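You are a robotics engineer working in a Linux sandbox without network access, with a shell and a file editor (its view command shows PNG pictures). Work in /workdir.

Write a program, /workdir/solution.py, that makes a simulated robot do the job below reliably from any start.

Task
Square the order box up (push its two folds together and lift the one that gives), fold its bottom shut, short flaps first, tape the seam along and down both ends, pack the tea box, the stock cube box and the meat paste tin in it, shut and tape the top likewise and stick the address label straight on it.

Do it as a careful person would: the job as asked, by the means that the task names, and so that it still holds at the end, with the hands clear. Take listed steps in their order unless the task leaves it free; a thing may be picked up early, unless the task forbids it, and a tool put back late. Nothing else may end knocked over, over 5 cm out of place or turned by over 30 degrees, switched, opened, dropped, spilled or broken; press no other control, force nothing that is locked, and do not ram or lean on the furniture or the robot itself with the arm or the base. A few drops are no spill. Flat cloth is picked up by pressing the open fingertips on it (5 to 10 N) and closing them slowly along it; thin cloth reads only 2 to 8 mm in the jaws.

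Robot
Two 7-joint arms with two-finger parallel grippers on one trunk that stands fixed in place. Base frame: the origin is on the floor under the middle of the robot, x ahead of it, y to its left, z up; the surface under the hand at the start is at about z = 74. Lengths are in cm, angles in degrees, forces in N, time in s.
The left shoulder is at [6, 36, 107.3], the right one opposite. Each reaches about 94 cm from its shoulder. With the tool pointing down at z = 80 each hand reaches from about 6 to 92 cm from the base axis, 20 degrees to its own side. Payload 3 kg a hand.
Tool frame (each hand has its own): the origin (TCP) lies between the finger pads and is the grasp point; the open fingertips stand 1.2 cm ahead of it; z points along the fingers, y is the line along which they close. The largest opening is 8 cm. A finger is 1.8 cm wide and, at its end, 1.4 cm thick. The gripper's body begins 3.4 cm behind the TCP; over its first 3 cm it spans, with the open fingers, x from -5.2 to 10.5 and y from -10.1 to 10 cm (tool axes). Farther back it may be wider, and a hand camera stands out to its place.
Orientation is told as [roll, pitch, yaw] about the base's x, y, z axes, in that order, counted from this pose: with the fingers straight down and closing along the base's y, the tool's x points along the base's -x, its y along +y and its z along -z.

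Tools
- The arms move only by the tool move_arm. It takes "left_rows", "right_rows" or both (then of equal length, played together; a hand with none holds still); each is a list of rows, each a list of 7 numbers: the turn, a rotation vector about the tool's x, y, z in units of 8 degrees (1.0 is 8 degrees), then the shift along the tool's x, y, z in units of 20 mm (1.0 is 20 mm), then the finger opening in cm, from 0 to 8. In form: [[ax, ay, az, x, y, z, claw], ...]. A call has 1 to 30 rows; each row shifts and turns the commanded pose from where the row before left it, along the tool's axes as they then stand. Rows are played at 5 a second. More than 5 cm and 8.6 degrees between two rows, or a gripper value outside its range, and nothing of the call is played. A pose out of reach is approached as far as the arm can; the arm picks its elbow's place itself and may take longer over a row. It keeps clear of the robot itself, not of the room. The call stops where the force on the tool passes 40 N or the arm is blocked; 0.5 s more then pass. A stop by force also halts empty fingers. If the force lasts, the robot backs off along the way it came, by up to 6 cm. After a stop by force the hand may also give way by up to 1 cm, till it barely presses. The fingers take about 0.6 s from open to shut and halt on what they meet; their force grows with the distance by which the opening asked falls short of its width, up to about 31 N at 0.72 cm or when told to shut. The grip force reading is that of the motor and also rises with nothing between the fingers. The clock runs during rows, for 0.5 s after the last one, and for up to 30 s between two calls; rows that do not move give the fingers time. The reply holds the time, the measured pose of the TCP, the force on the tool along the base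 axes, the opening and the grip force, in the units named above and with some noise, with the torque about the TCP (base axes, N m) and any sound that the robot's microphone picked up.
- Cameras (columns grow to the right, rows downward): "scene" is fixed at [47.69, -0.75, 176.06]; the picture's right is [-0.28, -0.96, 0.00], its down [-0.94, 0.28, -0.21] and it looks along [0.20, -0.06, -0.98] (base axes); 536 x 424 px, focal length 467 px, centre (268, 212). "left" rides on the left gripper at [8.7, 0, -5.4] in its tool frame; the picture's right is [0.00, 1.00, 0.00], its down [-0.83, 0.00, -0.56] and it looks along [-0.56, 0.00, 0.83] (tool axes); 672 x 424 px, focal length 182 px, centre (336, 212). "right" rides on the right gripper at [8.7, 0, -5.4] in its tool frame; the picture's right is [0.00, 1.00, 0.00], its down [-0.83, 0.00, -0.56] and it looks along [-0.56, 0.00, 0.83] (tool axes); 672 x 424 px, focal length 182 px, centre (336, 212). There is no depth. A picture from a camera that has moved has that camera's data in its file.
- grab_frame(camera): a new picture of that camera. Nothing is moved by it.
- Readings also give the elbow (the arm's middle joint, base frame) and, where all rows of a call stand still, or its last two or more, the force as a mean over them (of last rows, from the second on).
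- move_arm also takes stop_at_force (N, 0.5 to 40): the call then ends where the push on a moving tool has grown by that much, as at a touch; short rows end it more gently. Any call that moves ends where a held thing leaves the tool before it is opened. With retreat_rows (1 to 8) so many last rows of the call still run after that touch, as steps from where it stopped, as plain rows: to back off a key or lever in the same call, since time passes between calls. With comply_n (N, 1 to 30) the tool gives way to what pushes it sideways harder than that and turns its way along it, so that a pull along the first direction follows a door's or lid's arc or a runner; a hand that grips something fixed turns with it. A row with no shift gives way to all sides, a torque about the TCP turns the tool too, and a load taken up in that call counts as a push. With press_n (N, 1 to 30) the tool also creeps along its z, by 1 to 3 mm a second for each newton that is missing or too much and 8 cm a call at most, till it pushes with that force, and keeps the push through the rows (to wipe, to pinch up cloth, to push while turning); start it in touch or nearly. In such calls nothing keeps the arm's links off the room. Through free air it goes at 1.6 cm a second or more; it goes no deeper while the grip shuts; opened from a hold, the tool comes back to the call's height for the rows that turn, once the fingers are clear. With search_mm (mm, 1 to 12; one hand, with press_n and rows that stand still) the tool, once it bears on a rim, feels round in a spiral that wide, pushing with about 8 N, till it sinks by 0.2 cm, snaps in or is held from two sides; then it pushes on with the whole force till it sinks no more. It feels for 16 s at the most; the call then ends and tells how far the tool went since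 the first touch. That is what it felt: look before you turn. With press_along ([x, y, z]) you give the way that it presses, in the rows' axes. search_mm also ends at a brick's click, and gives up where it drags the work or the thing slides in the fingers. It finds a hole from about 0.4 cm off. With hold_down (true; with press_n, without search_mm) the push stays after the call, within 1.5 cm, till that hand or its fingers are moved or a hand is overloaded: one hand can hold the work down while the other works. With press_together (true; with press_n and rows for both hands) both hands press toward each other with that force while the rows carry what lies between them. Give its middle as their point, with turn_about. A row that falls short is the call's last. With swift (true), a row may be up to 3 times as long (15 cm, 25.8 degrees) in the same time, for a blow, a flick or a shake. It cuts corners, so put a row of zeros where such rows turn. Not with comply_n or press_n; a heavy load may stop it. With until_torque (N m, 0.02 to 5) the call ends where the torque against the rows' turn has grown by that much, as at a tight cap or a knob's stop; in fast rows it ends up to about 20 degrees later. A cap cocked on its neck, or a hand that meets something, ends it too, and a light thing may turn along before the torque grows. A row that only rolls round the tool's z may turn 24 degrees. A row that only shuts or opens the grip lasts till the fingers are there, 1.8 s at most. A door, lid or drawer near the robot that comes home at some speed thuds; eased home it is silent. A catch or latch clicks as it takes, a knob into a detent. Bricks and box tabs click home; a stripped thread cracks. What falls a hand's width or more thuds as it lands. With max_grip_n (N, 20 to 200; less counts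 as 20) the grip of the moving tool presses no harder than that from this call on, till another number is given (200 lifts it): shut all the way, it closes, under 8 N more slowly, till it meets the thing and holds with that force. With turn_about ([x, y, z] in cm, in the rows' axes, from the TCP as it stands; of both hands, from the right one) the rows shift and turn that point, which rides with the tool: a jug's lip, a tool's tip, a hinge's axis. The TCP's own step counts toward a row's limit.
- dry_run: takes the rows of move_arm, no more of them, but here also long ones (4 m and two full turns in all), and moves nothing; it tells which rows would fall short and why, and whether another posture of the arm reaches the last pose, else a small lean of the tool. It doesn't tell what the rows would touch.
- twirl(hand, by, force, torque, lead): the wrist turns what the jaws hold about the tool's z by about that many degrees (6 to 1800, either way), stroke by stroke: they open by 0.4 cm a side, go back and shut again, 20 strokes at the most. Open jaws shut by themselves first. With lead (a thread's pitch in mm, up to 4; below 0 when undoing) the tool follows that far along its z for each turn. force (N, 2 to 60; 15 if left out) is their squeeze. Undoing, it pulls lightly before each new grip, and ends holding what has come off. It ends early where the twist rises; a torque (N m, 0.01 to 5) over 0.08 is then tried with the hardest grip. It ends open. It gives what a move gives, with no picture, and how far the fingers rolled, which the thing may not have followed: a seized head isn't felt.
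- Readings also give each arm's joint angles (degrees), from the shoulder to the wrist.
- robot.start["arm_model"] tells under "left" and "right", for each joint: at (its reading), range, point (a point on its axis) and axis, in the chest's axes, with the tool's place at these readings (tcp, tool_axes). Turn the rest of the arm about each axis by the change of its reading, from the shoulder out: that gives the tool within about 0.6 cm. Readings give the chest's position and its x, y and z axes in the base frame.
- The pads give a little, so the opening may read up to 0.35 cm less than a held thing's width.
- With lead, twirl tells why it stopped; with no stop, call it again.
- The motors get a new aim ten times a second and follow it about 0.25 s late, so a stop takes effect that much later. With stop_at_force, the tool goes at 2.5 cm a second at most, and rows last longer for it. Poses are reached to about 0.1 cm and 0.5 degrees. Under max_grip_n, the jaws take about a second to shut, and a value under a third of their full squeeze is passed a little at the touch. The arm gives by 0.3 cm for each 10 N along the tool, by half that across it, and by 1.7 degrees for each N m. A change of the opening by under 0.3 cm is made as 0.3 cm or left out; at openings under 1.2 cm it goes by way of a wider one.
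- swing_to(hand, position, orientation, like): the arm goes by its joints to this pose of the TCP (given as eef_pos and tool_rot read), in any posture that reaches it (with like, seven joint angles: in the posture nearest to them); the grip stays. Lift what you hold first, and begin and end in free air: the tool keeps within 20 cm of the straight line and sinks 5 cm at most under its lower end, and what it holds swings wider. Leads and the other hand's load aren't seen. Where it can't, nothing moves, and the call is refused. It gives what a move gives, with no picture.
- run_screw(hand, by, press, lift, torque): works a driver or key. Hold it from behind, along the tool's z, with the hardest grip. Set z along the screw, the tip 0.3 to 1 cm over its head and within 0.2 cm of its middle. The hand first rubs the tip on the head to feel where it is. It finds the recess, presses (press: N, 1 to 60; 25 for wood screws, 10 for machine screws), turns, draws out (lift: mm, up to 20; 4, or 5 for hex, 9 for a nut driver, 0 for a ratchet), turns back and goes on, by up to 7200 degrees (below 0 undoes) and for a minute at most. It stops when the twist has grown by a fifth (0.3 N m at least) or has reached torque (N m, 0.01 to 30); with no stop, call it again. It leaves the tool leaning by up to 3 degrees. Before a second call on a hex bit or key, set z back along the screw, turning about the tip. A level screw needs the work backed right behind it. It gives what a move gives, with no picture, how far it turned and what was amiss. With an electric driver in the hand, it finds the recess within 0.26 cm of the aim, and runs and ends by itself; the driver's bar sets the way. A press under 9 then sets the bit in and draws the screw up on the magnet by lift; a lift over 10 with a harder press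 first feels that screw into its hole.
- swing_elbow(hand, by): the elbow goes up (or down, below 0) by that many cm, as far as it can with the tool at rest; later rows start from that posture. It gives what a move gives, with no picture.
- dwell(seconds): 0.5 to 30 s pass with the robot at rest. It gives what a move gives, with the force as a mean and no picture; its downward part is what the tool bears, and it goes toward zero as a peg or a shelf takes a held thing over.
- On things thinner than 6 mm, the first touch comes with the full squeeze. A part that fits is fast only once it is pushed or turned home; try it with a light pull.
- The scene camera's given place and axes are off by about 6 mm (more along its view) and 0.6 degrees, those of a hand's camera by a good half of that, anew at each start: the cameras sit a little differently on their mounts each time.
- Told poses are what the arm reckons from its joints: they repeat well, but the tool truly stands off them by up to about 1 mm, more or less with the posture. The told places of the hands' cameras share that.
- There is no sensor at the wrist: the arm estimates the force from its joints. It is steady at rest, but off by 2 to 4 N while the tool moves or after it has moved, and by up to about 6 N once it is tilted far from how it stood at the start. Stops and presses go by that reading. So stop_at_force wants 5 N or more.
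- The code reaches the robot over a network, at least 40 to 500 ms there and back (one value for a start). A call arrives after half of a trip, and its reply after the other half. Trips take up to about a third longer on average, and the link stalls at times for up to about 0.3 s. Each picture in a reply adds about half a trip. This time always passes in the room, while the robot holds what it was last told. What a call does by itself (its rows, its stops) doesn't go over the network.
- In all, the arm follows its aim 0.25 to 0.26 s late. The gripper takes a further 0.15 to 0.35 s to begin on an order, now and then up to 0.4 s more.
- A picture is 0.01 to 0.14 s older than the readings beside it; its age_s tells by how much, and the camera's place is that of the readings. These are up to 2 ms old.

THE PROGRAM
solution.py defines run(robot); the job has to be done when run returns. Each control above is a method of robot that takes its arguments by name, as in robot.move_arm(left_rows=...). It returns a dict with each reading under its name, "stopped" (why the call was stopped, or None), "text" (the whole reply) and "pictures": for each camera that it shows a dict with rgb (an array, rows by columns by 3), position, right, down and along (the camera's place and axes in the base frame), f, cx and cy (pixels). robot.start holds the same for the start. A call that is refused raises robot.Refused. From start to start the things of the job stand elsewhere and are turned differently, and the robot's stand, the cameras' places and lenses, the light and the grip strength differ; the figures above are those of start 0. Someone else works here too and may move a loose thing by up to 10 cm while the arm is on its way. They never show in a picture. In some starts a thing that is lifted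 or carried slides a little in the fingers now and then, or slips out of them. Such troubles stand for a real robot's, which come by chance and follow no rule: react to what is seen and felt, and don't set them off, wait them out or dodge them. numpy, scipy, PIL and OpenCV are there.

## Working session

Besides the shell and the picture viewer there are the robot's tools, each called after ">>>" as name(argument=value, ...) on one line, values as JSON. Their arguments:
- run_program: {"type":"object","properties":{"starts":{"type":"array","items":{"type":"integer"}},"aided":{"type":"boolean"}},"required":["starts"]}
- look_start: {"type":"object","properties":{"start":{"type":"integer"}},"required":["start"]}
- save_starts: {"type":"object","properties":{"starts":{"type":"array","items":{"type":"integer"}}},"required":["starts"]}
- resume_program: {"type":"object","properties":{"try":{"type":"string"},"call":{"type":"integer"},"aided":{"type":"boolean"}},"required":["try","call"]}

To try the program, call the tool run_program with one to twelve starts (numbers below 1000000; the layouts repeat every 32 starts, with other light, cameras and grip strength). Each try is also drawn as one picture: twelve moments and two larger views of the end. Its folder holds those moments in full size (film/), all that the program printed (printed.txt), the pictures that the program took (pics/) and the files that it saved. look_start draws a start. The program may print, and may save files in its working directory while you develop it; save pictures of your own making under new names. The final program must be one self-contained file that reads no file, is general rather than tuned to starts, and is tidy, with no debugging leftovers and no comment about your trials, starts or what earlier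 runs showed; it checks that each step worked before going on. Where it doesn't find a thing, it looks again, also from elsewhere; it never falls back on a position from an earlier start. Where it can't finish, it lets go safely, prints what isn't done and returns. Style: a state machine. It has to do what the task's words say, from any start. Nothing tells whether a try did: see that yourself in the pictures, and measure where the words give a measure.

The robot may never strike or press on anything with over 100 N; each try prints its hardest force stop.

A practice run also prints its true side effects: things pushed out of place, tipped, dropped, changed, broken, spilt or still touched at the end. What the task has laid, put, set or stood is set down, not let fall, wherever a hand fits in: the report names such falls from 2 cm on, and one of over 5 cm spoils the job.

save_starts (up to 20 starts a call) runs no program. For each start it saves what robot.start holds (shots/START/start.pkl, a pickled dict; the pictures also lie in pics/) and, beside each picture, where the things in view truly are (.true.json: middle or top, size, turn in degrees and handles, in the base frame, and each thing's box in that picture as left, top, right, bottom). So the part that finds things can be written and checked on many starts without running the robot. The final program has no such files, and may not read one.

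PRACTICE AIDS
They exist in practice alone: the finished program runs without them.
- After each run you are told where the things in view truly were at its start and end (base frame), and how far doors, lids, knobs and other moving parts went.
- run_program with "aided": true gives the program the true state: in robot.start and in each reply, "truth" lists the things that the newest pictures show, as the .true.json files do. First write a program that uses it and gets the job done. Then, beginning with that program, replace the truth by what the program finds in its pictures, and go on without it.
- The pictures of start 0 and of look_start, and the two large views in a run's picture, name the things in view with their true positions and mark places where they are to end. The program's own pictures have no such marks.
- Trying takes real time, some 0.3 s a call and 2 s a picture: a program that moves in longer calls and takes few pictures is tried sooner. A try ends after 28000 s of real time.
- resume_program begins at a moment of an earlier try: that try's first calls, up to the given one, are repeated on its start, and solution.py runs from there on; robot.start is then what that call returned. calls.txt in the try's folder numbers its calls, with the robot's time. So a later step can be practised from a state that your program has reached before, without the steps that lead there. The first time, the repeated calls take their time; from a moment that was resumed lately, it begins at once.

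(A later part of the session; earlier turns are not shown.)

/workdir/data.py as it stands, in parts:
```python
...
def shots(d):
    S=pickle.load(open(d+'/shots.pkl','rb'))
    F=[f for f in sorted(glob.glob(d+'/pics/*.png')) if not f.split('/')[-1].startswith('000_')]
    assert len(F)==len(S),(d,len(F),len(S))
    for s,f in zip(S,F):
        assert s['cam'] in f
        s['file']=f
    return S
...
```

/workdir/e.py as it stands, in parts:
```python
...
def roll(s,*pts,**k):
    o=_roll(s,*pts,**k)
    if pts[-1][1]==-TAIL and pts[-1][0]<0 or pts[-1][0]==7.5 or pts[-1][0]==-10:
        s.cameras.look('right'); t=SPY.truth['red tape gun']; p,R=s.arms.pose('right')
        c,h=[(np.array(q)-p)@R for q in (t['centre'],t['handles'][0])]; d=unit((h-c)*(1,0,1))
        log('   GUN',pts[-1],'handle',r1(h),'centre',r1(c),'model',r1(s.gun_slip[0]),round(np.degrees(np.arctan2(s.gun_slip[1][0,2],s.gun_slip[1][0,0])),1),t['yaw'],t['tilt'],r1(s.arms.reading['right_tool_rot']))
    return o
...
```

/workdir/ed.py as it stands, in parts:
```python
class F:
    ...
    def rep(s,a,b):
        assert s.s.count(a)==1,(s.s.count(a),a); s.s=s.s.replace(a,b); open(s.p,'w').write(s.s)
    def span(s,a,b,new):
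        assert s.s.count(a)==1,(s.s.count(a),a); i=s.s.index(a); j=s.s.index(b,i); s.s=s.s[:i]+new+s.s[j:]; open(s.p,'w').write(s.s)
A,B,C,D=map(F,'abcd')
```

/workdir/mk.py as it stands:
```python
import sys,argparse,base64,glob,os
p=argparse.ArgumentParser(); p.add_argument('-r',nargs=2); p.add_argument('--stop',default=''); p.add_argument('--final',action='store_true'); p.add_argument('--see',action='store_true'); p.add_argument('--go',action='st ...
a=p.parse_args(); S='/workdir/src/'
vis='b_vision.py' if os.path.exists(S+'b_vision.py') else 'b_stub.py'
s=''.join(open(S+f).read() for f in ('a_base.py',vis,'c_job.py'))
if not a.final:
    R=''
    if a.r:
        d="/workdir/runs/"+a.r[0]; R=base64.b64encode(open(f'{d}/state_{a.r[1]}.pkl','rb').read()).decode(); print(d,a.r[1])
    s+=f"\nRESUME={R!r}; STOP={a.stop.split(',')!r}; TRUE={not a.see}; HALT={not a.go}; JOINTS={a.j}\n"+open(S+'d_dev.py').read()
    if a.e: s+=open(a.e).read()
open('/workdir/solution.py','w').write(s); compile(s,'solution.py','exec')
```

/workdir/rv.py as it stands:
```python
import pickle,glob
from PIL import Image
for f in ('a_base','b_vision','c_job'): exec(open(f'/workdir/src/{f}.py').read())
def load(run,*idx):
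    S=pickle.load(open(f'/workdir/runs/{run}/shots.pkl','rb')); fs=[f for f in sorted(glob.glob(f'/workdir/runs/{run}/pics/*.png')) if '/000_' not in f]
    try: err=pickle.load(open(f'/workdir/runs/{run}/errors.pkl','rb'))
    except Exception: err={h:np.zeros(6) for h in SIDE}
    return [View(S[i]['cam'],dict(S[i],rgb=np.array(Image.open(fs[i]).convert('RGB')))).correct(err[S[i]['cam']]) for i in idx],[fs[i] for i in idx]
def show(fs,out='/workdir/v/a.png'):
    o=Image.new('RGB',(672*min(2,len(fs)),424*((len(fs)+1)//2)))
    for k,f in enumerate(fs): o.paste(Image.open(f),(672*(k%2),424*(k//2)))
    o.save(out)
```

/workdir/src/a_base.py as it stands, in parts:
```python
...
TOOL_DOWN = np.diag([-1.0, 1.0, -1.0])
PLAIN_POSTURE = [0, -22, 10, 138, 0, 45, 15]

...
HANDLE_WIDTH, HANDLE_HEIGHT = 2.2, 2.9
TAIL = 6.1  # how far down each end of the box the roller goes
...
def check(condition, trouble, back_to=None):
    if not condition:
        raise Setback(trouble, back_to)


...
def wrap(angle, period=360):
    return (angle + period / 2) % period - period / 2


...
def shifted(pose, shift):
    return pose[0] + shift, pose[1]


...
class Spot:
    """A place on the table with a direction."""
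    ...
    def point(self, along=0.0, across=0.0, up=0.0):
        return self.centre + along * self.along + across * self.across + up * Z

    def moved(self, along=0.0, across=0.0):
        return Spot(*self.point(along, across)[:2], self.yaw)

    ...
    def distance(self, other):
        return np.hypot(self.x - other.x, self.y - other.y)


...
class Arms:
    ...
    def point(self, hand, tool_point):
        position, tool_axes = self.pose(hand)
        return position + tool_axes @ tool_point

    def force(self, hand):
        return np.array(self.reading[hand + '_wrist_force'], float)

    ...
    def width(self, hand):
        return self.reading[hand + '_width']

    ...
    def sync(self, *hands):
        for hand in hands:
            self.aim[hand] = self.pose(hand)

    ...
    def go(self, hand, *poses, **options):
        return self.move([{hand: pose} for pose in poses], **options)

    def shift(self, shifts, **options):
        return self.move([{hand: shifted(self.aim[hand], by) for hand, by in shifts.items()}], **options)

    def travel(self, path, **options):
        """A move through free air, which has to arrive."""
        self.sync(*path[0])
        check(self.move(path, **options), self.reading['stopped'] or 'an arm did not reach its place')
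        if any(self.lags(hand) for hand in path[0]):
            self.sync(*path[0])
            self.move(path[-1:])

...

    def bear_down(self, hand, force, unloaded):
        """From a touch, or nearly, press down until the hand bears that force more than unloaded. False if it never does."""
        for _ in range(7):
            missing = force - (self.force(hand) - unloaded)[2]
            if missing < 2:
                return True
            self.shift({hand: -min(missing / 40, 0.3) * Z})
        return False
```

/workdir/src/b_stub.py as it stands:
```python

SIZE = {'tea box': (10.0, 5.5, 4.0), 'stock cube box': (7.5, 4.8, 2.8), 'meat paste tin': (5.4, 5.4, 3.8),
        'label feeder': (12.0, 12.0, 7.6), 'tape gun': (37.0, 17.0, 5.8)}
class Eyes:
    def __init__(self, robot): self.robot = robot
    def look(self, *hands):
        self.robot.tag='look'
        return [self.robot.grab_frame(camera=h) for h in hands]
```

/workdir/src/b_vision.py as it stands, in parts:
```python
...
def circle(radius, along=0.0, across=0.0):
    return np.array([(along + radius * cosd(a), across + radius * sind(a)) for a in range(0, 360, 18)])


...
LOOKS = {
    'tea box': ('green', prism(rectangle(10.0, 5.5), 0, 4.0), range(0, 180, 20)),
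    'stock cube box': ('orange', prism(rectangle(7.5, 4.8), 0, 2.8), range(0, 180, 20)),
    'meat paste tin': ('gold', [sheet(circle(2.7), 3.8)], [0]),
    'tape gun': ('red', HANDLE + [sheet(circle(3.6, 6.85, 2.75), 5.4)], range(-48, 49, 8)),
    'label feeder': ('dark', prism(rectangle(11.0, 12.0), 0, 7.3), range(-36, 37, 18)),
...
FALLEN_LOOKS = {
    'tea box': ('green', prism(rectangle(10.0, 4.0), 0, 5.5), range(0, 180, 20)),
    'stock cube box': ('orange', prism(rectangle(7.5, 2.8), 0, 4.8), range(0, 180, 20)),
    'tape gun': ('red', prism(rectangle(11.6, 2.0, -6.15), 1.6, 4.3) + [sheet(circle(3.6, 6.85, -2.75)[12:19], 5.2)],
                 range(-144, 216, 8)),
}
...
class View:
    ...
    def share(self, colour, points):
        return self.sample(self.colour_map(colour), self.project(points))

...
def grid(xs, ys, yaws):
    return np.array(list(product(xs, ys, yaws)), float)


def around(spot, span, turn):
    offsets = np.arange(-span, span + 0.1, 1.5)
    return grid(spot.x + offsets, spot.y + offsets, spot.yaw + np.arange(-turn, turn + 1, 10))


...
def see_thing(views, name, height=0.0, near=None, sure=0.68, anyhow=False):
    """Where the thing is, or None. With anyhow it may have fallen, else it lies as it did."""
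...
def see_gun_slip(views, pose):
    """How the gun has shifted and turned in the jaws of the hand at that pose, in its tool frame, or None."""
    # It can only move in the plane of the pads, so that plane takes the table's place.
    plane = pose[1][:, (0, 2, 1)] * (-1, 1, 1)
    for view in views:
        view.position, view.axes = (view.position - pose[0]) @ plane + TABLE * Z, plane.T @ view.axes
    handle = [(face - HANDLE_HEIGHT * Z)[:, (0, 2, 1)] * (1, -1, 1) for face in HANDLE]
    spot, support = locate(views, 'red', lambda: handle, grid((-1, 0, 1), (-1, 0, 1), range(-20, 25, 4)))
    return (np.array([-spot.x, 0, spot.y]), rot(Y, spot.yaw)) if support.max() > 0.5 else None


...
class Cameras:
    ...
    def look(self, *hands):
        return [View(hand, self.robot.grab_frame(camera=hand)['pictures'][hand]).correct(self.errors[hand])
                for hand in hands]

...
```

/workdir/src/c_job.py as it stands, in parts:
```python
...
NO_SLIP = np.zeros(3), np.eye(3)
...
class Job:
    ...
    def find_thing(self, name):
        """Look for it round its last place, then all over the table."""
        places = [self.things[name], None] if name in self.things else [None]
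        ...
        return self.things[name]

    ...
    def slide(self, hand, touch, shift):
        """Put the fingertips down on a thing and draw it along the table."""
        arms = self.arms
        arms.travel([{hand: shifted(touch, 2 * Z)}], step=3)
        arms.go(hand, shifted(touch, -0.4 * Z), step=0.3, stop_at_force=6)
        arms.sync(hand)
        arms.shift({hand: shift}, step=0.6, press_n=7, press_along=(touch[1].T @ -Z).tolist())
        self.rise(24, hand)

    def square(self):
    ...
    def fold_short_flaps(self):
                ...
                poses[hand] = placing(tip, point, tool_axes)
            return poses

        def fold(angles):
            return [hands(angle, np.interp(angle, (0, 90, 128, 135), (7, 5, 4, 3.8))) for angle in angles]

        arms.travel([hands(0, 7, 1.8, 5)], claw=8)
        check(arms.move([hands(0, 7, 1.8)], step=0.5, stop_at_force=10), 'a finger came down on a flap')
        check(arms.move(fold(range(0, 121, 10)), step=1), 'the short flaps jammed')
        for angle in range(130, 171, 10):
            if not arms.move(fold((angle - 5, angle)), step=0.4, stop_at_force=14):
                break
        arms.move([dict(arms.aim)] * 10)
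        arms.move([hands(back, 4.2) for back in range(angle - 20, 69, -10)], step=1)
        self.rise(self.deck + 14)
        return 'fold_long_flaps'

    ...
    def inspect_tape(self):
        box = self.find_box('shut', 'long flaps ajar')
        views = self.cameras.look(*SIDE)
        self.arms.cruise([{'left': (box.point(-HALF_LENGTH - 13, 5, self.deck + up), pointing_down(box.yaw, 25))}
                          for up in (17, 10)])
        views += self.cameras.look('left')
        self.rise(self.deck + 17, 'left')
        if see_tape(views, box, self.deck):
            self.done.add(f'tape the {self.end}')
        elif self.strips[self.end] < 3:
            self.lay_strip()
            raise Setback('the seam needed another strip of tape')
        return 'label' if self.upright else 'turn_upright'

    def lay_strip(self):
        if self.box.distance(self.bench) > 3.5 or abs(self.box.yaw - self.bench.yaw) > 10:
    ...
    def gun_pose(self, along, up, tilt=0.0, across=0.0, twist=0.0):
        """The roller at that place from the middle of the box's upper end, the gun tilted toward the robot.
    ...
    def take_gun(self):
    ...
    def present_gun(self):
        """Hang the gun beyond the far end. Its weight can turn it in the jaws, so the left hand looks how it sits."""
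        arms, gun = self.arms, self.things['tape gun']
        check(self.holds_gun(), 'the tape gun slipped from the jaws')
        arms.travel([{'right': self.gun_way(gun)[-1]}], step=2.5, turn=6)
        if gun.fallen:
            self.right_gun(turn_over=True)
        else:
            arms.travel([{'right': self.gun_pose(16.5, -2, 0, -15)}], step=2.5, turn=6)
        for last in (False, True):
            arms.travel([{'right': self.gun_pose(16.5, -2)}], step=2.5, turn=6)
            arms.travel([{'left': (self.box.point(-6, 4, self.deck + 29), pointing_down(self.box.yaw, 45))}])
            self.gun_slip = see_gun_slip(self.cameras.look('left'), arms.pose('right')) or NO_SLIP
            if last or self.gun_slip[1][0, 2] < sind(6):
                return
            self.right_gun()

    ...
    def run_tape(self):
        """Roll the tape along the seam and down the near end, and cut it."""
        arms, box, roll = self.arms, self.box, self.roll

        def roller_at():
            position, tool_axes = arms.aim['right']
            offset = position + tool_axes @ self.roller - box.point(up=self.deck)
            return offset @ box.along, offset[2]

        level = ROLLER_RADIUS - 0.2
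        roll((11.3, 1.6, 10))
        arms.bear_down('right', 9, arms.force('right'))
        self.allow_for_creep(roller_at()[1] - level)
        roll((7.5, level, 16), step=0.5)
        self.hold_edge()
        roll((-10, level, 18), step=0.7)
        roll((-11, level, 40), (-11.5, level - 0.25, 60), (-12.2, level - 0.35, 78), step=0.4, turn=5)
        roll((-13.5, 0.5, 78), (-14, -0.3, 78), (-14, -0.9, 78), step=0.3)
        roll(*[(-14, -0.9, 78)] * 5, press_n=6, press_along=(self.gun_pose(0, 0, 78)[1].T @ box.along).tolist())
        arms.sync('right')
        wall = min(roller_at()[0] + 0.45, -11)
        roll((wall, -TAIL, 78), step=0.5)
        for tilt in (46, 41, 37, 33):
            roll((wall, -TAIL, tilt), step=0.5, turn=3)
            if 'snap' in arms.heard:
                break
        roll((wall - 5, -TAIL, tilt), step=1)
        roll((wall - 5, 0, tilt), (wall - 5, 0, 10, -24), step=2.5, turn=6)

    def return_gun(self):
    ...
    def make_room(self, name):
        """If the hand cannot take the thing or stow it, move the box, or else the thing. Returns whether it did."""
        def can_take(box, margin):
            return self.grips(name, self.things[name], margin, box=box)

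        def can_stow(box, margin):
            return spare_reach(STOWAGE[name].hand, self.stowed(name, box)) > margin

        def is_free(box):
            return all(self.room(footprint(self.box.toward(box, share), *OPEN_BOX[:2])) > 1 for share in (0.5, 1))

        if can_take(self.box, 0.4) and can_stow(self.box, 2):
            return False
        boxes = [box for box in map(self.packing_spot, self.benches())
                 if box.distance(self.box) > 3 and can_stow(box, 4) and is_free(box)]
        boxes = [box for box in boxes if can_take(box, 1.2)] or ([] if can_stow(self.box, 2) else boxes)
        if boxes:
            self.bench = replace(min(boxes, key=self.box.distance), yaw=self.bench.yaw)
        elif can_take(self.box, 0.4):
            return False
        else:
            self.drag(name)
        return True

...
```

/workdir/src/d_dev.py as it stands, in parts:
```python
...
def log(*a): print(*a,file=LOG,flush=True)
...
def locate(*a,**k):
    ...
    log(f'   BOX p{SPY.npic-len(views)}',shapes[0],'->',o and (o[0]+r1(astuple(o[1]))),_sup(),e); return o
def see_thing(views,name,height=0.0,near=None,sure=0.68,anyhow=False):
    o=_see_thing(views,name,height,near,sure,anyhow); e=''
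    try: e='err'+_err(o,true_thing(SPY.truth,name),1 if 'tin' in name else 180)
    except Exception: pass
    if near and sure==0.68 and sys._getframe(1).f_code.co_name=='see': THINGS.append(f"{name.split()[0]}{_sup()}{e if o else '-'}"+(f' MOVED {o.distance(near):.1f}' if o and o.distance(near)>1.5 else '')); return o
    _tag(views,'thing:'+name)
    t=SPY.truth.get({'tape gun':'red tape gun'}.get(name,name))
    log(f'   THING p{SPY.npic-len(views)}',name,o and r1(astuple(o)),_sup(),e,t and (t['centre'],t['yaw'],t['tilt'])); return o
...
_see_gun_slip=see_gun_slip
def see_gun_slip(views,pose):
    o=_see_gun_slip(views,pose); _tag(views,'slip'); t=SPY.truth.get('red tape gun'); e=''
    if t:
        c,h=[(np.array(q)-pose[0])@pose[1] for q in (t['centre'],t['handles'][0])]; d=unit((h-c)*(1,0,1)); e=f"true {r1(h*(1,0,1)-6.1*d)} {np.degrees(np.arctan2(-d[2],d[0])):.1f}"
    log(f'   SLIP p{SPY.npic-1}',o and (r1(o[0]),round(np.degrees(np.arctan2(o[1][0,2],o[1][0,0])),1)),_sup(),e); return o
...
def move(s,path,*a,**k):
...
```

```bash
cd /workdir; cp src/c_job.py v/c_job_088.py; cp src/b_vision.py v/b_vision_088.py; cp src/a_base.py v/a_base_088.py; cat ed.py; python - <<'E'
from rv import *
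import re
# colour of the roll's rim for a fallen gun, both directions
for run in ('088_start45','067_start7'):
    L=open(f'runs/{run}/log.txt').read()
    for m in re.finditer(r'THING p(\d+) tape gun (\S+) (\S+) .*\(\[(.*?)\], (\S+), (17\d)\)',L):
        i=int(m[1]); c=np.array(eval(m[4])); yaw=float(m[5]); n=2 if m[3].split(']')[0].count(',') else 1
        try: v,fs=load(run,*range(i,i+n))
        except Exception as e: print(e); continue
        g=see_thing(v,'tape gun',near=Spot(c[0]-3,c[1],yaw),anyhow=True,sure=0.3)
        if not g: print(run,i,None); continue
        ways=g,Spot(*g.point(-12.3)[:2],g.yaw+180,True)
        print(run,i,yaw,[(round(w.yaw),[round(np.mean([x.share(col,np.array([w.point(*r,5.2) for r in circle(4.4,6.85,-2.75)])).mean() for x in v]),2) for col in('orange','card')]) for w in ways])
v,fs=load('088_start33',93); show(fs)
E
```

```text
class F:
    def __init__(s,n): s.p='/workdir/src/'+{'a':'a_base','b':'b_vision','c':'c_job','d':'d_dev'}[n]+'.py'; s.s=open(s.p).read()
    def rep(s,a,b):
        assert s.s.count(a)==1,(s.s.count(a),a); s.s=s.s.replace(a,b); open(s.p,'w').write(s.s)
    def span(s,a,b,new):
        assert s.s.count(a)==1,(s.s.count(a),a); i=s.s.index(a); j=s.s.index(b,i); s.s=s.s[:i]+new+s.s[j:]; open(s.p,'w').write(s.s)
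A,B,C,D=map(F,'abcd')
088_start45 44 47.0 [(43, [np.float64(0.23), np.float64(0.36)]), (223, [np.float64(0.0), np.float64(0.0)])]
088_start45 48 46.0 [(-134, [np.float64(0.0), np.float64(0.0)]), (46, [np.float64(0.15), np.float64(0.24)])]
088_start45 49 46.0 [(44, [np.float64(0.0), np.float64(0.05)]), (224, [np.float64(0.0), np.float64(0.0)])]
088_start45 50 46.0 [(42, [np.float64(0.3), np.float64(0.42)]), (222, [np.float64(0.0), np.float64(0.0)])]
088_start45 54 45.0 [(45, [np.float64(0.38), np.float64(0.42)]), (225, [np.float64(0.0), np.float64(0.0)])]
088_start45 55 45.0 [(45, [np.float64(0.15), np.float64(0.15)]), (225, [np.float64(0.0), np.float64(0.0)])]
067_start7 42 52.0 [(48, [np.float64(0.28), np.float64(0.37)]), (228, [np.float64(0.0), np.float64(0.0)])]
067_start7 44 52.0 [(50, [np.float64(0.36), np.float64(0.43)]), (230, [np.float64(0.0), np.float64(0.0)])]
067_start7 46 52.0 [(47, [np.float64(0.27), np.float64(0.4)]), (227, [np.float64(0.0), np.float64(0.0)])]
067_start7 50 52.0 [(52, [np.float64(0.25), np.float64(0.25)]), (232, [np.float64(0.0), np.float64(0.0)])]
067_start7 51 52.0 [(-127, [np.float64(0.0), np.float64(0.0)]), (53, [np.float64(0.2), np.float64(0.2)])]
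067_start7 52 53.0 [(48, [np.float64(0.27), np.float64(0.38)]), (228, [np.float64(0.0), np.float64(0.0)])]
067_start7 54 53.0 [(51, [np.float64(0.37), np.float64(0.43)]), (231, [np.float64(0.0), np.float64(0.0)])]
067_start7 56 53.0 [(48, [np.float64(0.28), np.float64(0.4)]), (228, [np.float64(0.0), np.float64(0.0)])]
067_start7 58 53.0 [(49, [np.float64(0.28), np.float64(0.38)]), (229, [np.float64(0.0), np.float64(0.0)])]
067_start7 60 53.0 [(51, [np.float64(0.37), np.float64(0.43)]), (231, [np.float64(0.0), np.float64(0.0)])]
067_start7 62 53.0 [(48, [np.float64(0.28), np.float64(0.41)]), (228, [np.float64(0.0), np.float64(0.0)])]
067_start7 64 53.0 [(48, [np.float64(0.28), np.float64(0.38)]), (228, [np.float64(0.0), np.float64(0.0)])]
067_start7 66 53.0 [(51, [np.float64(0.38), np.float64(0.43)]), (231, [np.float64(0.0), np.float64(0.0)])]
067_start7 68 53.0 [(48, [np.float64(0.28), np.float64(0.4)]), (228, [np.float64(0.0), np.float64(0.0)])]
067_start7 70 53.0 [(48, [np.float64(0.28), np.float64(0.38)]), (228, [np.float64(0.0), np.float64(0.0)])]
067_start7 72 53.0 [(51, [np.float64(0.39), np.float64(0.43)]), (231, [np.float64(0.0), np.float64(0.0)])]
067_start7 74 53.0 [(52, [np.float64(0.17), np.float64(0.34)]), (232, [np.float64(0.0), np.float64(0.0)])]
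067_start7 76 53.0 [(48, [np.float64(0.28), np.float64(0.38)]), (228, [np.float64(0.0), np.float64(0.0)])]
067_start7 78 53.0 [(51, [np.float64(0.39), np.float64(0.43)]), (231, [np.float64(0.0), np.float64(0.0)])]
067_start7 80 53.0 [(48, [np.float64(0.26), np.float64(0.39)]), (228, [np.float64(0.0), np.float64(0.0)])]
```

View /workdir/v/a.png

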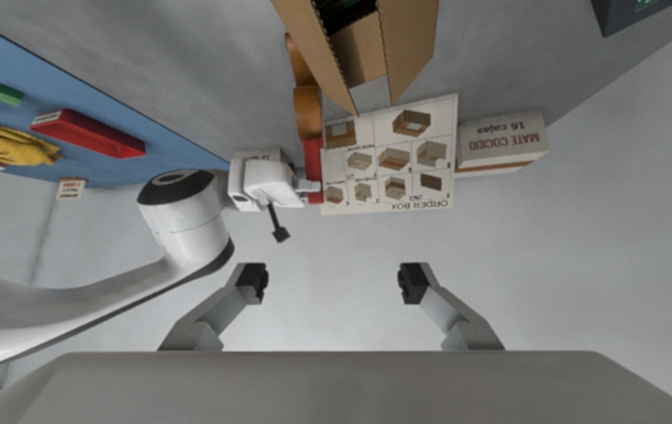

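```bash
cd /workdir; python - <<'E'
from ed import *
A.span("    def bear_down(","        return False",'''    def pressing(self, hand, direction, force, unloaded):
        """The options for a move that presses that way with so much more force than unloaded."""
        return {'press_n': float(np.clip(force - unloaded @ direction, 1, 30)),
                'press_along': (self.aim[hand][1].T @ direction).tolist()}

    def bear_down(self, hand, force, unloaded):
        """From a touch, or nearly, press down with so much more force than unloaded. False if nothing bears it."""
        for _ in range(10):
            missing = force - (self.force(hand) - unloaded)[2]
            if missing < 2:
                return True
            self.shift({hand: -np.clip(missing / 40, 0.08, 0.3) * Z})
''')
C.rep('''        arms.travel([{hand: shifted(touch, 2 * Z)}], step=3)
        arms.go(hand, shifted(touch, -0.4 * Z), step=0.3, stop_at_force=6)
        arms.sync(hand)
        arms.shift({hand: shift}, step=0.6, press_n=7, press_along=(touch[1].T @ -Z).tolist())
''','''        arms.travel([{hand: shifted(touch, 2 * Z)}], step=3)
        unloaded = arms.force(hand)
        arms.go(hand, shifted(touch, -0.4 * Z), step=0.3, stop_at_force=6)
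        arms.sync(hand)
        arms.shift({hand: shift}, step=0.6, **arms.pressing(hand, -Z, 7, unloaded))
''')
C.rep('''        roll(*[(-14, -0.9, 78)] * 5, press_n=6, press_along=(self.gun_pose(0, 0, 78)[1].T @ box.along).tolist())
''','''        roll(*[(-14, -0.9, 78)] * 7, **arms.pressing('right', box.along, 6, arms.force('right')))
''')
C.rep('''        wall = min(roller_at()[0] + 0.45, -11)
        roll((wall, -TAIL, 78), step=0.5)
''','''        wall = min(roller_at()[0], -11.5)
        roll((wall + 0.15, -1.5, 78), (wall + 0.4, -TAIL, 78), step=0.5)
''')
C.rep('''        check(arms.move(fold(range(0, 121, 10)), step=1), 'the short flaps jammed')
''','''        check(arms.move(fold(range(0, 121, 10)), step=1) or arms.move(fold((105, 120)), step=0.5, stop_at_force=14),
              'the short flaps jammed')
''')
B.span("def see_thing(","def see_gun_slip",'''def facing_roll(views, gun):
    """The handle of a fallen gun looks the same from both ends. The roll of tape tells which is the front."""
    def roll_seen(spot):
        rim = np.array([spot.point(*point, 5.2) for point in circle(4.4, 6.85, -2.75)])
        return sum(view.share('orange', rim).sum() for view in views)

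    return max(gun, replace(gun.moved(-12.3), yaw=wrap(gun.yaw + 144) + 36, fallen=True), key=roll_seen)


def see_thing(views, name, height=0.0, near=None, sure=0.68, anyhow=False):
    """Where the thing is, or None. With anyhow it may have fallen, else it lies as it did."""
    def attempt(fallen):
        colour, faces, yaws = (FALLEN_LOOKS if fallen else LOOKS)[name]
        if anyhow:
            yaws = FALLEN_LOOKS[name][2]
        elif near and name == 'tape gun':
            yaws = near.yaw + np.array(LOOKS[name][2])
        places = around(near, 12, 0) if near else grid(np.arange(42, 93, 1.5), np.arange(-76, 53, 1.5), [0])
        spots = np.vstack([places * (1, 1, 0) + (0, 0, yaw) for yaw in yaws])
        spot, support = locate(views, colour, lambda: faces, spots, height=height, tries=8 if near else 20)
        return replace(spot, fallen=fallen), support.max()

    anyhow = anyhow and name in FALLEN_LOOKS
    spot, support = max(map(attempt, (False, True) if anyhow else (bool(near and near.fallen),)),
                        key=lambda found: found[1] - 0.05 * found[0].fallen)
    if anyhow and spot.fallen and name == 'tape gun':
        spot = facing_roll(views, spot)
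    return spot if support > sure else None


''')
B.rep("grid((-1, 0, 1), (-1, 0, 1), range(-20, 25, 4))","grid(range(-1, 12), (-1, 0, 1), range(-20, 25, 4))")
C.rep('''            self.gun_slip = see_gun_slip(self.cameras.look('left'), arms.pose('right')) or NO_SLIP
''','''            self.gun_slip = see_gun_slip(self.cameras.look('left'), arms.pose('right')) or self.gun_slip
            check(self.gun_slip[0][0] > -2.5, 'the tape gun has slid down in the jaws')
''')
C.rep('''        return 'label' if self.upright else 'turn_upright'

''','''        return 'tidy_gun'

    def tidy_gun(self):
        """See that the tape gun lies where it was taken from."""
        gun, home = self.find_thing('tape gun'), self.gun_home
        if not home or not gun.fallen and gun.distance(home) < 2 and abs(wrap(gun.yaw - home.yaw)) < 10:
            self.gun_home = None
            return 'label' if self.upright else 'turn_upright'
        self.take_gun()
        try:
            if gun.fallen:
                self.present_gun()
        finally:
            self.return_gun()
        return 'tidy_gun'

''')
E
python - <<'E'
from rv import *
import re
# slip vision with the wider search on all earlier slip pictures
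S=0
for run in sorted(glob.glob('/workdir/runs/088_start*')):
    run=run.split('/')[-1]
    L=open(f'runs/{run}/log.txt').read(); sh=pickle.load(open(f'runs/{run}/shots.pkl','rb'))
    for m in re.finditer(r'SLIP p(\d+) (.*)',L):
        i=int(m[1]); v,fs=load(run,i); r=sh[i]['last']
        pose=np.array(r['right_eef_pos']),Rotation.from_euler('xyz',r['right_tool_rot'],degrees=True).as_matrix()@TOOL_DOWN
        o=see_gun_slip(v,pose)
        print(run,o and (np.round(o[0],1).tolist(),round(float(np.degrees(np.arctan2(o[1][0,2],o[1][0,0]))),1)),m[2].split('true')[-1])
E
```

```text
088_start33 ([-0.5, 0.0, -0.1], 0.0)  [-0.2,0.0,-0.1] -0.0
088_start33 ([-9.5, 0.0, -1.4], -7.7)  [-9.1,-0.0,-0.7] -4.3
088_start33 ([-0.3, 0.0, 0.0], 0.6)  [-0.0,0.0,-0.0] -0.2
088_start37 ([-0.1, 0.0, -0.1], 0.2)  [0.0,0.0,0.0] -0.0
088_start37 ([-0.0, 0.0, 0.0], 0.6)  [0.2,0.0,0.1] 0.1
088_start40 ([-0.4, 0.0, 0.4], 19.0)  [-0.3,0.0,0.1] 18.2
088_start40 ([-0.6, 0.0, 0.2], 2.3)  [-0.4,0.0,-0.0] 1.0
088_start40 ([-0.1, 0.0, 0.4], 19.9)  [-0.1,0.0,0.1] 18.2
088_start40 ([-0.3, 0.0, 0.2], 2.2)  [-0.1,0.0,0.1] 1.8
088_start41 ([-0.1, 0.0, 0.1], 0.9)  [0.1,0.0,0.0] 0.6
088_start41 ([-0.2, 0.0, 0.1], 0.9)  [-0.0,0.0,0.1] -0.0
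088_start42 ([-0.2, 0.0, 0.0], 0.1)  [0.0,0.0,-0.0] -0.7
088_start42 ([-0.3, 0.0, 0.2], 18.9)  [-0.2,0.0,0.1] 18.2
088_start42 ([-0.4, 0.0, 0.3], 1.8)  [-0.3,0.0,0.1] 0.3
088_start45 ([0.0, 0.0, -0.8], 1.8)  [0.1,0.0,-0.5] 1.4
088_start45 ([-0.1, 0.0, -0.1], 0.4)  [0.0,0.0,-0.0] -0.0
088_start48 ([0.2, 0.0, 0.4], 20.0)  [0.0,0.0,0.2] 18.8
088_start48 ([-0.1, 0.0, 0.1], -0.4)  [-0.2,0.0,0.2] -0.0
088_start48 ([0.2, 0.0, 0.3], 19.3)  [0.1,0.0,0.2] 18.5
088_start48 ([0.0, 0.0, 0.2], -0.0)  [-0.1,0.0,0.2] 0.1
088_start51 ([-0.4, 0.0, -0.1], 0.4)  [-0.2,0.0,-0.1] 0.3
088_start51 ([-0.3, 0.0, -0.1], 0.1)  [-0.1,0.0,-0.1] 0.3
088_start55 ([0.0, 0.0, -0.2], 0.1)  [-0.0,0.0,-0.2] 0.0
088_start55 ([-0.0, 0.0, -0.2], 0.3)  [-0.2,0.0,-0.3] -0.2
088_start55 ([-0.0, 0.0, -0.2], 0.4)  [-0.1,0.0,-0.2] -0.1
088_start55 ([0.0, 0.0, 0.0], 1.3)  [-0.1,0.0,-0.2] 0.2
088_start61 ([0.0, 0.0, 0.0], -0.0)  [-0.1,0.0,-0.1] -0.3
088_start61 ([0.1, 0.0, 0.1], 0.4)  [0.0,0.0,-0.0] 0.0
088_start62 ([-0.1, 0.0, 0.1], 0.2)  [-0.0,0.0,0.1] 0.6
088_start62 ([-0.2, 0.0, 0.2], 0.5)  [-0.0,0.0,0.1] -0.1
088_start63 ([-0.2, 0.0, -0.0], 0.3)  [-0.1,0.0,0.0] 0.2
088_start63 ([-0.2, 0.0, -0.1], 0.4)  [-0.1,0.0,-0.0] 0.3
088_start63 ([-0.3, 0.0, 0.1], 1.0)  [-0.1,0.0,-0.0] 0.0
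088_start63 ([-0.2, 0.0, 0.0], 0.6)  [-0.1,0.0,-0.0] -0.4
```

```bash
cd /workdir; grep -n "^==" runs/088_start48/log.txt | head -12 | tr '\n' ';'; echo; grep "^16[0-9] \|^17[01] " runs/088_start48/log.txt | cut -c1-150; grep "^16[4-9] \|^17[0] " runs/088_start40/log.txt | cut -c1-150;  grep "^41[1-9] \|^420 " runs/088_start40/log.txt | cut -c1-150; cat e.py; python - <<'E'
from rv import *
import re
fs=[]
for run in ('088_start48','088_start40'):
    L=open(f'runs/{run}/log.txt').read()
    fs+=load(run,*[int(x)+2 for x in re.findall(r'TAPE p(\d+)',L)])[1]
o=Image.new('RGB',(1200,400))
for k,f in enumerate(fs): o.paste(Image.open(f).crop((220,90,370,290)).resize((300,400),Image.LANCZOS),(300*k,0))
o.save('v/a.png')
E
```

```text
1:== calibrate call 0 t0;9:== survey call 18 t14;22:== square call 36 t28;31:== square call 44 t42;46:== stand_on_end call 59 t82;62:== fold_short_flaps call 74 t114;77:== fold_long_flaps call 88 t143;97:== tape call 107 t184;167:== inspect_tape call 177 t329;175:== turn_upright call 186 t342;194:== pack call 204 t385;200:== pack call 210 t392;
160 t290 r[50.2,-5.0,38.3] F[-1,-2,3] w2.21 g21 L[-2,1,20]  heard: rip, rip, rip, rip, rip
161 t294 r[33.9,-1.3,26.6] F[-1,-3,1] w2.21 g21 L[-2,0,18]  heard: rip
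162 t296 r[32.1,-1.0,25.0] F[-1,-1,-3] w2.21 g21 L[-2,0,19]  
163 t298 r[32.3,-1.0,24.9] F[-6,-1,-4] w2.21 g22 L[-2,0,20]  heard: rip
164 t301 r[32.7,-1.1,19.8] F[-7,-2,-5] w2.32 g21 L[-2,-1,18]  heard: rip
165 t304 r[38.8,-2.4,27.8] F[-2,-3,-4] w2.30 g21 L[-2,-1,21]  
166 t305 r[40.2,-2.7,28.7] F[-2,-2,-6] w2.30 g21 L[-1,-1,20]  
167 t306 r[41.1,-2.8,29.4] F[-7,0,-2] w2.32 g21 L[-2,0,20]  
168 t307 r[42.2,-3.0,30.0] F[-11,0,3] w2.35 g20 L[-2,0,19]  
169 t308 r[37.5,-2.2,29.8] F[-1,-2,-4] w2.25 g21 L[-1,1,20]  
170 t312 r[39.3,-27.1,37.3] F[-3,-2,-5] w2.21 g22 L[-2,0,20]  heard: snap
171 t318 r[67.4,-56.7,22.2] F[0,-2,-5] w2.21 g21 L[-1,-1,19]  
164 t330 r[34.6,-7.8,25.0] F[4,-6,-7] w2.20 g25 L[-1,-1,20]  heard: rip
165 t332 r[35.2,-7.9,24.9] F[-3,-4,-6] w2.20 g25 L[-1,-1,19]  
166 t335 r[35.7,-7.8,19.7] F[-1,-5,-5] w2.20 g25 L[-1,-1,20]  heard: rip
167 t338 r[41.6,-9.3,27.8] F[1,-5,-5] w2.24 g25 L[0,0,20]  
168 t339 r[42.9,-9.7,28.8] F[2,-4,-8] w2.24 g25 L[0,0,20]  heard: snap
169 t341 r[38.1,-8.4,28.6] F[3,-6,-6] w2.24 g25 L[-1,0,18]  
170 t344 r[40.8,-33.9,37.5] F[3,-6,-7] w2.20 g25 L[-1,-2,19]  
411 t824 r[32.8,-2.2,16.6] F[4,-5,-6] w2.20 g25 L[0,-1,18]  
412 t826 r[33.4,-2.3,16.5] F[-5,-4,-5] w2.28 g25 L[0,-1,18]  heard: rip
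413 t829 r[33.6,-2.5,11.5] F[-3,-5,-4] w2.36 g25 L[0,-1,18]  heard: rip, snap, rip
414 t832 r[39.8,-3.9,19.3] F[4,-7,-5] w2.39 g25 L[0,-1,20]  
415 t833 r[41.0,-4.0,20.1] F[1,-6,-5] w2.39 g25 L[0,-2,18]  
416 t834 r[41.8,-4.3,20.8] F[-6,-6,-2] w2.39 g25 L[0,-2,19]  
417 t835 r[42.8,-4.4,21.5] F[-7,-4,6] w2.43 g25 L[0,-1,18]  
418 t837 r[38.3,-3.5,21.1] F[3,-7,-8] w2.32 g25 L[0,-1,19]  
419 t840 r[39.7,-28.4,28.6] F[3,-5,-7] w2.20 g25 L[-2,-1,19]  heard: snap
420 t847 r[73.0,-61.5,22.7] F[1,0,-3] w2.20 g25 L[-1,-2,18]  

_roll=Job.roll
def roll(s,*pts,**k):
    o=_roll(s,*pts,**k)
    if pts[-1][1]==-TAIL and pts[-1][0]<0 or pts[-1][0]==7.5 or pts[-1][0]==-10:
        s.cameras.look('right'); t=SPY.truth['red tape gun']; p,R=s.arms.pose('right')
        c,h=[(np.array(q)-p)@R for q in (t['centre'],t['handles'][0])]; d=unit((h-c)*(1,0,1))
        log('   GUN',pts[-1],'handle',r1(h),'centre',r1(c),'model',r1(s.gun_slip[0]),round(np.degrees(np.arctan2(s.gun_slip[1][0,2],s.gun_slip[1][0,0])),1),t['yaw'],t['tilt'],r1(s.arms.reading['right_tool_rot']))
    return o
Job.roll=roll
```

View /workdir/v/a.png

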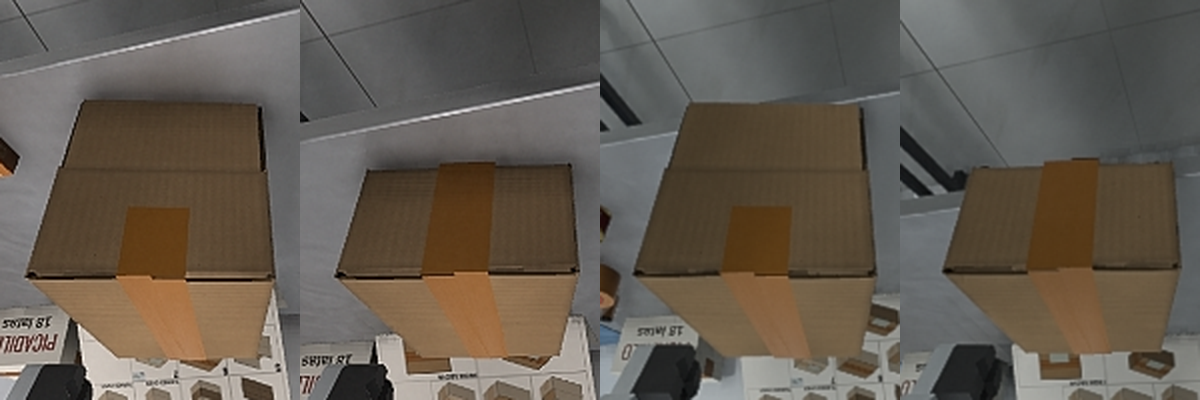

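```bash
cd /workdir; python - <<'E'
from ed import *
C.rep("arms.pressing('right', box.along, 6, arms.force('right'))","arms.pressing('right', box.along, 5, arms.force('right'))")
C.rep("roll((wall + 0.15, -1.5, 78), (wall + 0.4, -TAIL, 78), step=0.5)","roll((wall + 0.1, -1.5, 78), (wall + 0.25, -TAIL, 78), step=0.5)")
C.rep("roll((wall, -TAIL, tilt), step=0.5, turn=3)","roll((wall + 0.5, -TAIL, tilt), step=0.5, turn=3)")
E
python mk.py -r 088_start48 107 --stop tidy_gun --see --go -e e.py
```

```text
/workdir/runs/088_start48 107
```

>>> resume_program(try="088_start48", call=107, aided=true)

```text
start 48: the program ran to its end; ended at 344 s after 86 calls; force stops 0; side effects: none; picture: runs/089_start48/film.png
truly, at the start (base frame, cm): order box middle [70.5, -13.4, 74.2], turned -75.0 degrees; tea box middle [56.9, 13.1, 76.0], turned 18.0 degrees; order box inside top [66.2, -14.5, 82.8], turned -75.0 degrees; stock cube box middle [50.0, -26.9, 75.4], turned -180.0 degrees; meat paste tin middle [51.2, -36.1, 75.9], turned -24.0 degrees; address label middle [79.9, 16.4, 81.5], turned -90.0 degrees; label feeder middle [82.5, 16.4, 77.7], turned -90.0 degrees; order box left wall middle [69.6, -10.0, 74.9], turned to 2.0 degrees (shut 90.0, open 0.0); order box left bottom flap middle [60.9, -12.3, 74.9], turned to 0.0 degrees (shut 90.0, open 0.0); order box left top flap middle [78.3, -7.7, 74.9], turned to 0.0 degrees (shut 90.0, open 0.0); order box front bottom flap middle [61.5, -15.8, 74.2], turned to 0.0 degrees (shut 90.0, open 0.0); order box front top flap middle [79.6, -11.0, 74.2], turned to 0.0 degrees (shut 90.0, open 0.0); order box back bottom flap middle [65.8, -32.2, 75.2], turned to 0.0 degrees (shut 90.0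, open 0.0); order box right bottom flap middle [67.0, -35.5, 74.5], turned to -0.0 degrees (shut 90.0, open 0.0)
truly, at the end (base frame, cm): order box middle [60.1, -16.1, 87.6], turned -12.0 degrees; tea box middle [56.9, 13.1, 76.0], turned 18.0 degrees; order box inside top [61.9, -7.6, 92.1], turned -12.0 degrees; stock cube box middle [50.0, -26.9, 75.4], turned -180.0 degrees; meat paste tin middle [51.2, -36.1, 75.9], turned -24.0 degrees; address label middle [79.9, 16.4, 81.5], turned -90.0 degrees; order box left bottom flap middle [54.5, -6.2, 92.3], turned to 90.6 degrees (shut 90.0, open 0.0); order box left wall middle [50.3, -5.1, 87.6], turned to 87.8 degrees (shut 90.0, open 0.0); order box front bottom flap middle [61.0, -11.9, 92.7], turned to 90.2 degrees (shut 90.0, open 0.0); order box back bottom flap middle [63.4, -3.5, 92.7], turned to 90.3 degrees (shut 90.0, open 0.0); order box back wall middle [64.3, 0.8, 87.6], turned to 92.2 degrees (shut 90.0, open 0.0); order box left top flap middle [50.3, -5.1, 78.7], turned to 0.0 degrees (shut 90.0, open 0.0); order box right bottom flap middle [69.9, -9.1, 92.0], turned to 94.5 degrees (shut 90.0, open 0.0); order box front top flap middle [60.1, -16.0, 78.3], turned to 0.7 degrees (shut 90.0, open 0.0); order box right wall middle [74.1, -10.2, 87.6], turned to 87.8 degrees (shut 90.0, open 0.0); order box back top flap middle [64.3, 0.7, 78.3], turned to 0.6 degrees (shut 90.0, open 0.0)
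truly, parts that move: order box left wall turns from 90 (shut) to 0 (open) degrees: 2 at the start, 2 to 132 on the way, 87.8 at the end; order box left bottom flap turns from 90 (shut) to 0 (open) degrees: 0 at the start, 0 to 156.1 on the way, 90.6 at the end; order box left top flap turns from 90 (shut) to 0 (open) degrees: 0 at the start, 0 to 0 on the way, 0 at the end; order box front bottom flap turns from 90 (shut) to 0 (open) degrees: 0 at the start, -0.3 to 90.4 on the way, 90.2 at the end; order box front top flap turns from 90 (shut) to 0 (open) degrees: 0 at the start, 0 to 1.4 on the way, 0.7 at the end; order box back bottom flap turns from 90 (shut) to 0 (open) degrees: 0 at the start, 0 to 90.4 on the way, 90.3 at the end; order box right bottom flap turns from 90 (shut) to 0 (open) degrees: -0 at the start, -0 to 163.5 on the way, 94.5 at the end; order box back wall turns from 90 (shut) to 0 (open) degrees: 178 at the start, 48 to 178 on the way, 92.2 at the end
```

```bash
cd /workdir; d=$(ls -d runs/* | tail -1); echo $d; tail -42 $d/log.txt | cut -c1-190 | head -30
```

```text
runs/089_start48
153 t273 l[59.4,17.7,27.0] F[-1,0,0] w8.00  
154 t278 l[66.3,0.1,21.4] F[-2,0,0] w6.00  
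155 t279 l[66.0,0.1,21.5] F[-3,-1,1] w6.00  
156 t280 l[66.0,0.0,20.3] F[-2,0,5] w6.00  
157 t281 l[66.0,-0.0,20.3] F[-2,-1,12] w6.00  
158 t282 l[66.1,-0.0,20.3] F[-2,-1,17] w6.00  
159 t282 l[66.1,0.0,20.3] F[-2,-1,19] w6.00  
160 t288 r[50.3,-4.8,38.3] F[-2,-2,5] w2.21 g21 L[-1,-1,19]  heard: rip, rip, rip, rip, rip
   GUN (-10, 1.05, 18) handle [5.4,0.0,0.2] centre [-3.9,1.7,0.2] model [-0.8,0.0,0.0] 0.0 -13.0 90 [90.9,71.6,-11.8]
162 t292 r[34.0,-1.2,26.6] F[-3,-2,0] w2.21 g22 L[-2,1,20]  heard: rip
163 t295 r[32.2,-0.8,24.9] F[-4,-1,-5] w2.21 g21 L[-3,0,19]  heard: rip
164 t297 r[32.4,-0.9,24.9] F[-7,-1,-3] w2.23 g21 L[-4,0,18]  
165 t300 r[32.7,-1.0,19.7] F[-7,0,-4] w2.32 g21 L[-2,-1,18]  heard: rip
   GUN (np.float64(-13.590545012668144), -6.1, 78) handle [5.4,0.3,0.3] centre [-4.1,1.4,0.1] model [-0.8,0.0,0.0] 0.0 -13.0 90 [90.3,12.0,-12.5]
167 t303 r[39.0,-2.5,27.9] F[-2,-2,-3] w2.32 g21 L[-1,0,19]  
   GUN (np.float64(-13.340545012668144), -6.1, 46) handle [5.3,0.4,0.4] centre [-4.1,1.4,0.2] model [-0.8,0.0,0.0] 0.0 -13.0 90 [90.2,42.8,-12.0]
169 t304 r[40.2,-2.7,28.8] F[-6,-1,-2] w2.32 g21 L[-1,0,20]  
   GUN (np.float64(-13.340545012668144), -6.1, 41) handle [5.4,0.4,0.2] centre [-4.1,1.4,0.1] model [-0.8,0.0,0.0] 0.0 -14.0 89 [90.1,48.2,-12.1]
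171 t305 r[41.2,-2.8,29.5] F[-9,0,0] w2.32 g21 L[-1,-1,19]  
   GUN (np.float64(-13.340545012668144), -6.1, 37) handle [5.4,0.4,0.3] centre [-4.1,1.5,0.0] model [-0.8,0.0,0.0] 0.0 -15.0 89 [90.4,52.3,-11.9]
173 t306 r[42.3,-3.0,30.1] F[-11,0,4] w2.39 g21 L[-1,-1,20]  
   GUN (np.float64(-13.340545012668144), -6.1, 33) handle [5.4,0.6,0.3] centre [-4.1,1.4,0.1] model [-0.8,0.0,0.0] 0.0 -16.0 89 [90.8,56.3,-11.4]
175 t308 r[37.2,-2.1,29.8] F[-2,-2,-5] w2.25 g21 L[-1,0,20]  
   GUN (np.float64(-18.840545012668144), -6.1, 33) handle [5.4,0.2,0.4] centre [-4.1,1.6,0.0] model [-0.8,0.0,0.0] 0.0 -16.0 88 [90.3,55.9,-12.2]
177 t312 r[38.8,-27.0,37.4] F[-4,-2,-5] w2.21 g21 L[-2,0,18]  heard: snap
178 t319 r[67.2,-56.9,22.4] F[-2,-3,-4] w2.21 g21 L[-2,-1,20]  
179 t320 r[68.0,-59.0,21.7] F[-2,-2,-4] w2.21 g21 L[-2,0,18]  
180 t323 r[67.6,-58.9,4.5] F[0,-1,-1] w2.21 g21 L[-2,0,19]  
181 t325 r[67.6,-58.9,3.3] F[-1,-2,-2] w2.21 g21 L[-3,0,3] TOUCH 
182 t326 r[67.7,-58.9,3.2] F[0,-3,0] w4.99 L[-2,0,4]  
```

```bash
cd /workdir; python - <<'E'
from ed import *
C.rep('''        for tilt in (46, 41, 37, 33):
            roll((wall + 0.5, -TAIL, tilt), step=0.5, turn=3)
''','''        for tilt in (46, 41, 37, 33):
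            sag = np.degrees((arms.width('right') - HANDLE_WIDTH) / FINGER_WIDTH)
            roll((wall, -TAIL, tilt, 0, -sag), step=0.5, turn=3)
''')
A.rep("PLAIN_POSTURE = [","FINGER_WIDTH = 1.8\nPLAIN_POSTURE = [")
E
python mk.py -r 088_start48 107 --stop tidy_gun --see --go -e e.py
```

```text
/workdir/runs/088_start48 107
```

>>> resume_program(try="088_start48", call=107, aided=true)

```text
start 48: the program ran to its end; ended at 339 s after 82 calls; force stops 0; side effects: none; picture: runs/090_start48/film.png
truly, at the start (base frame, cm): order box middle [70.5, -13.4, 74.2], turned -75.0 degrees; tea box middle [56.9, 13.1, 76.0], turned 18.0 degrees; order box inside top [66.2, -14.5, 82.8], turned -75.0 degrees; stock cube box middle [50.0, -26.9, 75.4], turned -180.0 degrees; meat paste tin middle [51.2, -36.1, 75.9], turned -24.0 degrees; address label middle [79.9, 16.4, 81.5], turned -90.0 degrees; label feeder middle [82.5, 16.4, 77.7], turned -90.0 degrees; order box left wall middle [69.6, -10.0, 74.9], turned to 2.0 degrees (shut 90.0, open 0.0); order box left bottom flap middle [60.9, -12.3, 74.9], turned to 0.0 degrees (shut 90.0, open 0.0); order box left top flap middle [78.3, -7.7, 74.9], turned to 0.0 degrees (shut 90.0, open 0.0); order box front bottom flap middle [61.5, -15.8, 74.2], turned to 0.0 degrees (shut 90.0, open 0.0); order box front top flap middle [79.6, -11.0, 74.2], turned to 0.0 degrees (shut 90.0, open 0.0); order box back bottom flap middle [65.8, -32.2, 75.2], turned to 0.0 degrees (shut 90.0, open 0.0); order box right bottom flap middle [67.0, -35.5, 74.5], turned to -0.0 degrees (shut 90.0, open 0.0)
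truly, at the end (base frame, cm): order box middle [59.9, -16.0, 87.6], turned -12.0 degrees; tea box middle [56.9, 13.1, 76.0], turned 18.0 degrees; order box inside top [61.8, -7.5, 92.1], turned -12.0 degrees; stock cube box middle [50.0, -26.9, 75.4], turned -180.0 degrees; meat paste tin middle [51.2, -36.1, 75.9], turned -24.0 degrees; address label middle [79.9, 16.4, 81.5], turned -90.0 degrees; order box left bottom flap middle [54.4, -6.1, 92.3], turned to 90.4 degrees (shut 90.0, open 0.0); order box left wall middle [50.2, -5.0, 87.6], turned to 87.7 degrees (shut 90.0, open 0.0); order box front bottom flap middle [60.8, -11.8, 92.7], turned to 90.2 degrees (shut 90.0, open 0.0); order box back bottom flap middle [63.3, -3.4, 92.7], turned to 90.3 degrees (shut 90.0, open 0.0); order box back wall middle [64.2, 0.8, 87.6], turned to 92.3 degrees (shut 90.0, open 0.0); order box left top flap middle [50.2, -5.0, 78.7], turned to 0.0 degrees (shut 90.0, open 0.0); order box right bottom flap middle [69.8, -9.1, 92.0], turned to 94.5 degrees (shut 90.0, open 0.0); order box front top flap middle [59.9, -16.0, 78.3], turned to 0.7 degrees (shut 90.0, open 0.0); order box right wall middle [74.0, -10.2, 87.6], turned to 87.7 degrees (shut 90.0, open 0.0); order box back top flap middle [64.2, 0.8, 78.3], turned to 0.6 degrees (shut 90.0, open 0.0)
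truly, parts that move: order box left wall turns from 90 (shut) to 0 (open) degrees: 2 at the start, 2 to 87.8 on the way, 87.7 at the end; order box left bottom flap turns from 90 (shut) to 0 (open) degrees: 0 at the start, 0 to 90.6 on the way, 90.4 at the end; order box left top flap turns from 90 (shut) to 0 (open) degrees: 0 at the start, 0 to 0 on the way, 0 at the end; order box front bottom flap turns from 90 (shut) to 0 (open) degrees: 0 at the start, 0 to 90.3 on the way, 90.2 at the end; order box front top flap turns from 90 (shut) to 0 (open) degrees: 0 at the start, 0 to 1.2 on the way, 0.7 at the end; order box back bottom flap turns from 90 (shut) to 0 (open) degrees: 0 at the start, 0 to 90.4 on the way, 90.3 at the end; order box right bottom flap turns from 90 (shut) to 0 (open) degrees: -0 at the start, -0 to 94.5 on the way, 94.5 at the end; order box back wall turns from 90 (shut) to 0 (open) degrees: 92.3 at the start, 92.3 to 92.3 on the way, 92.3 at the end
```

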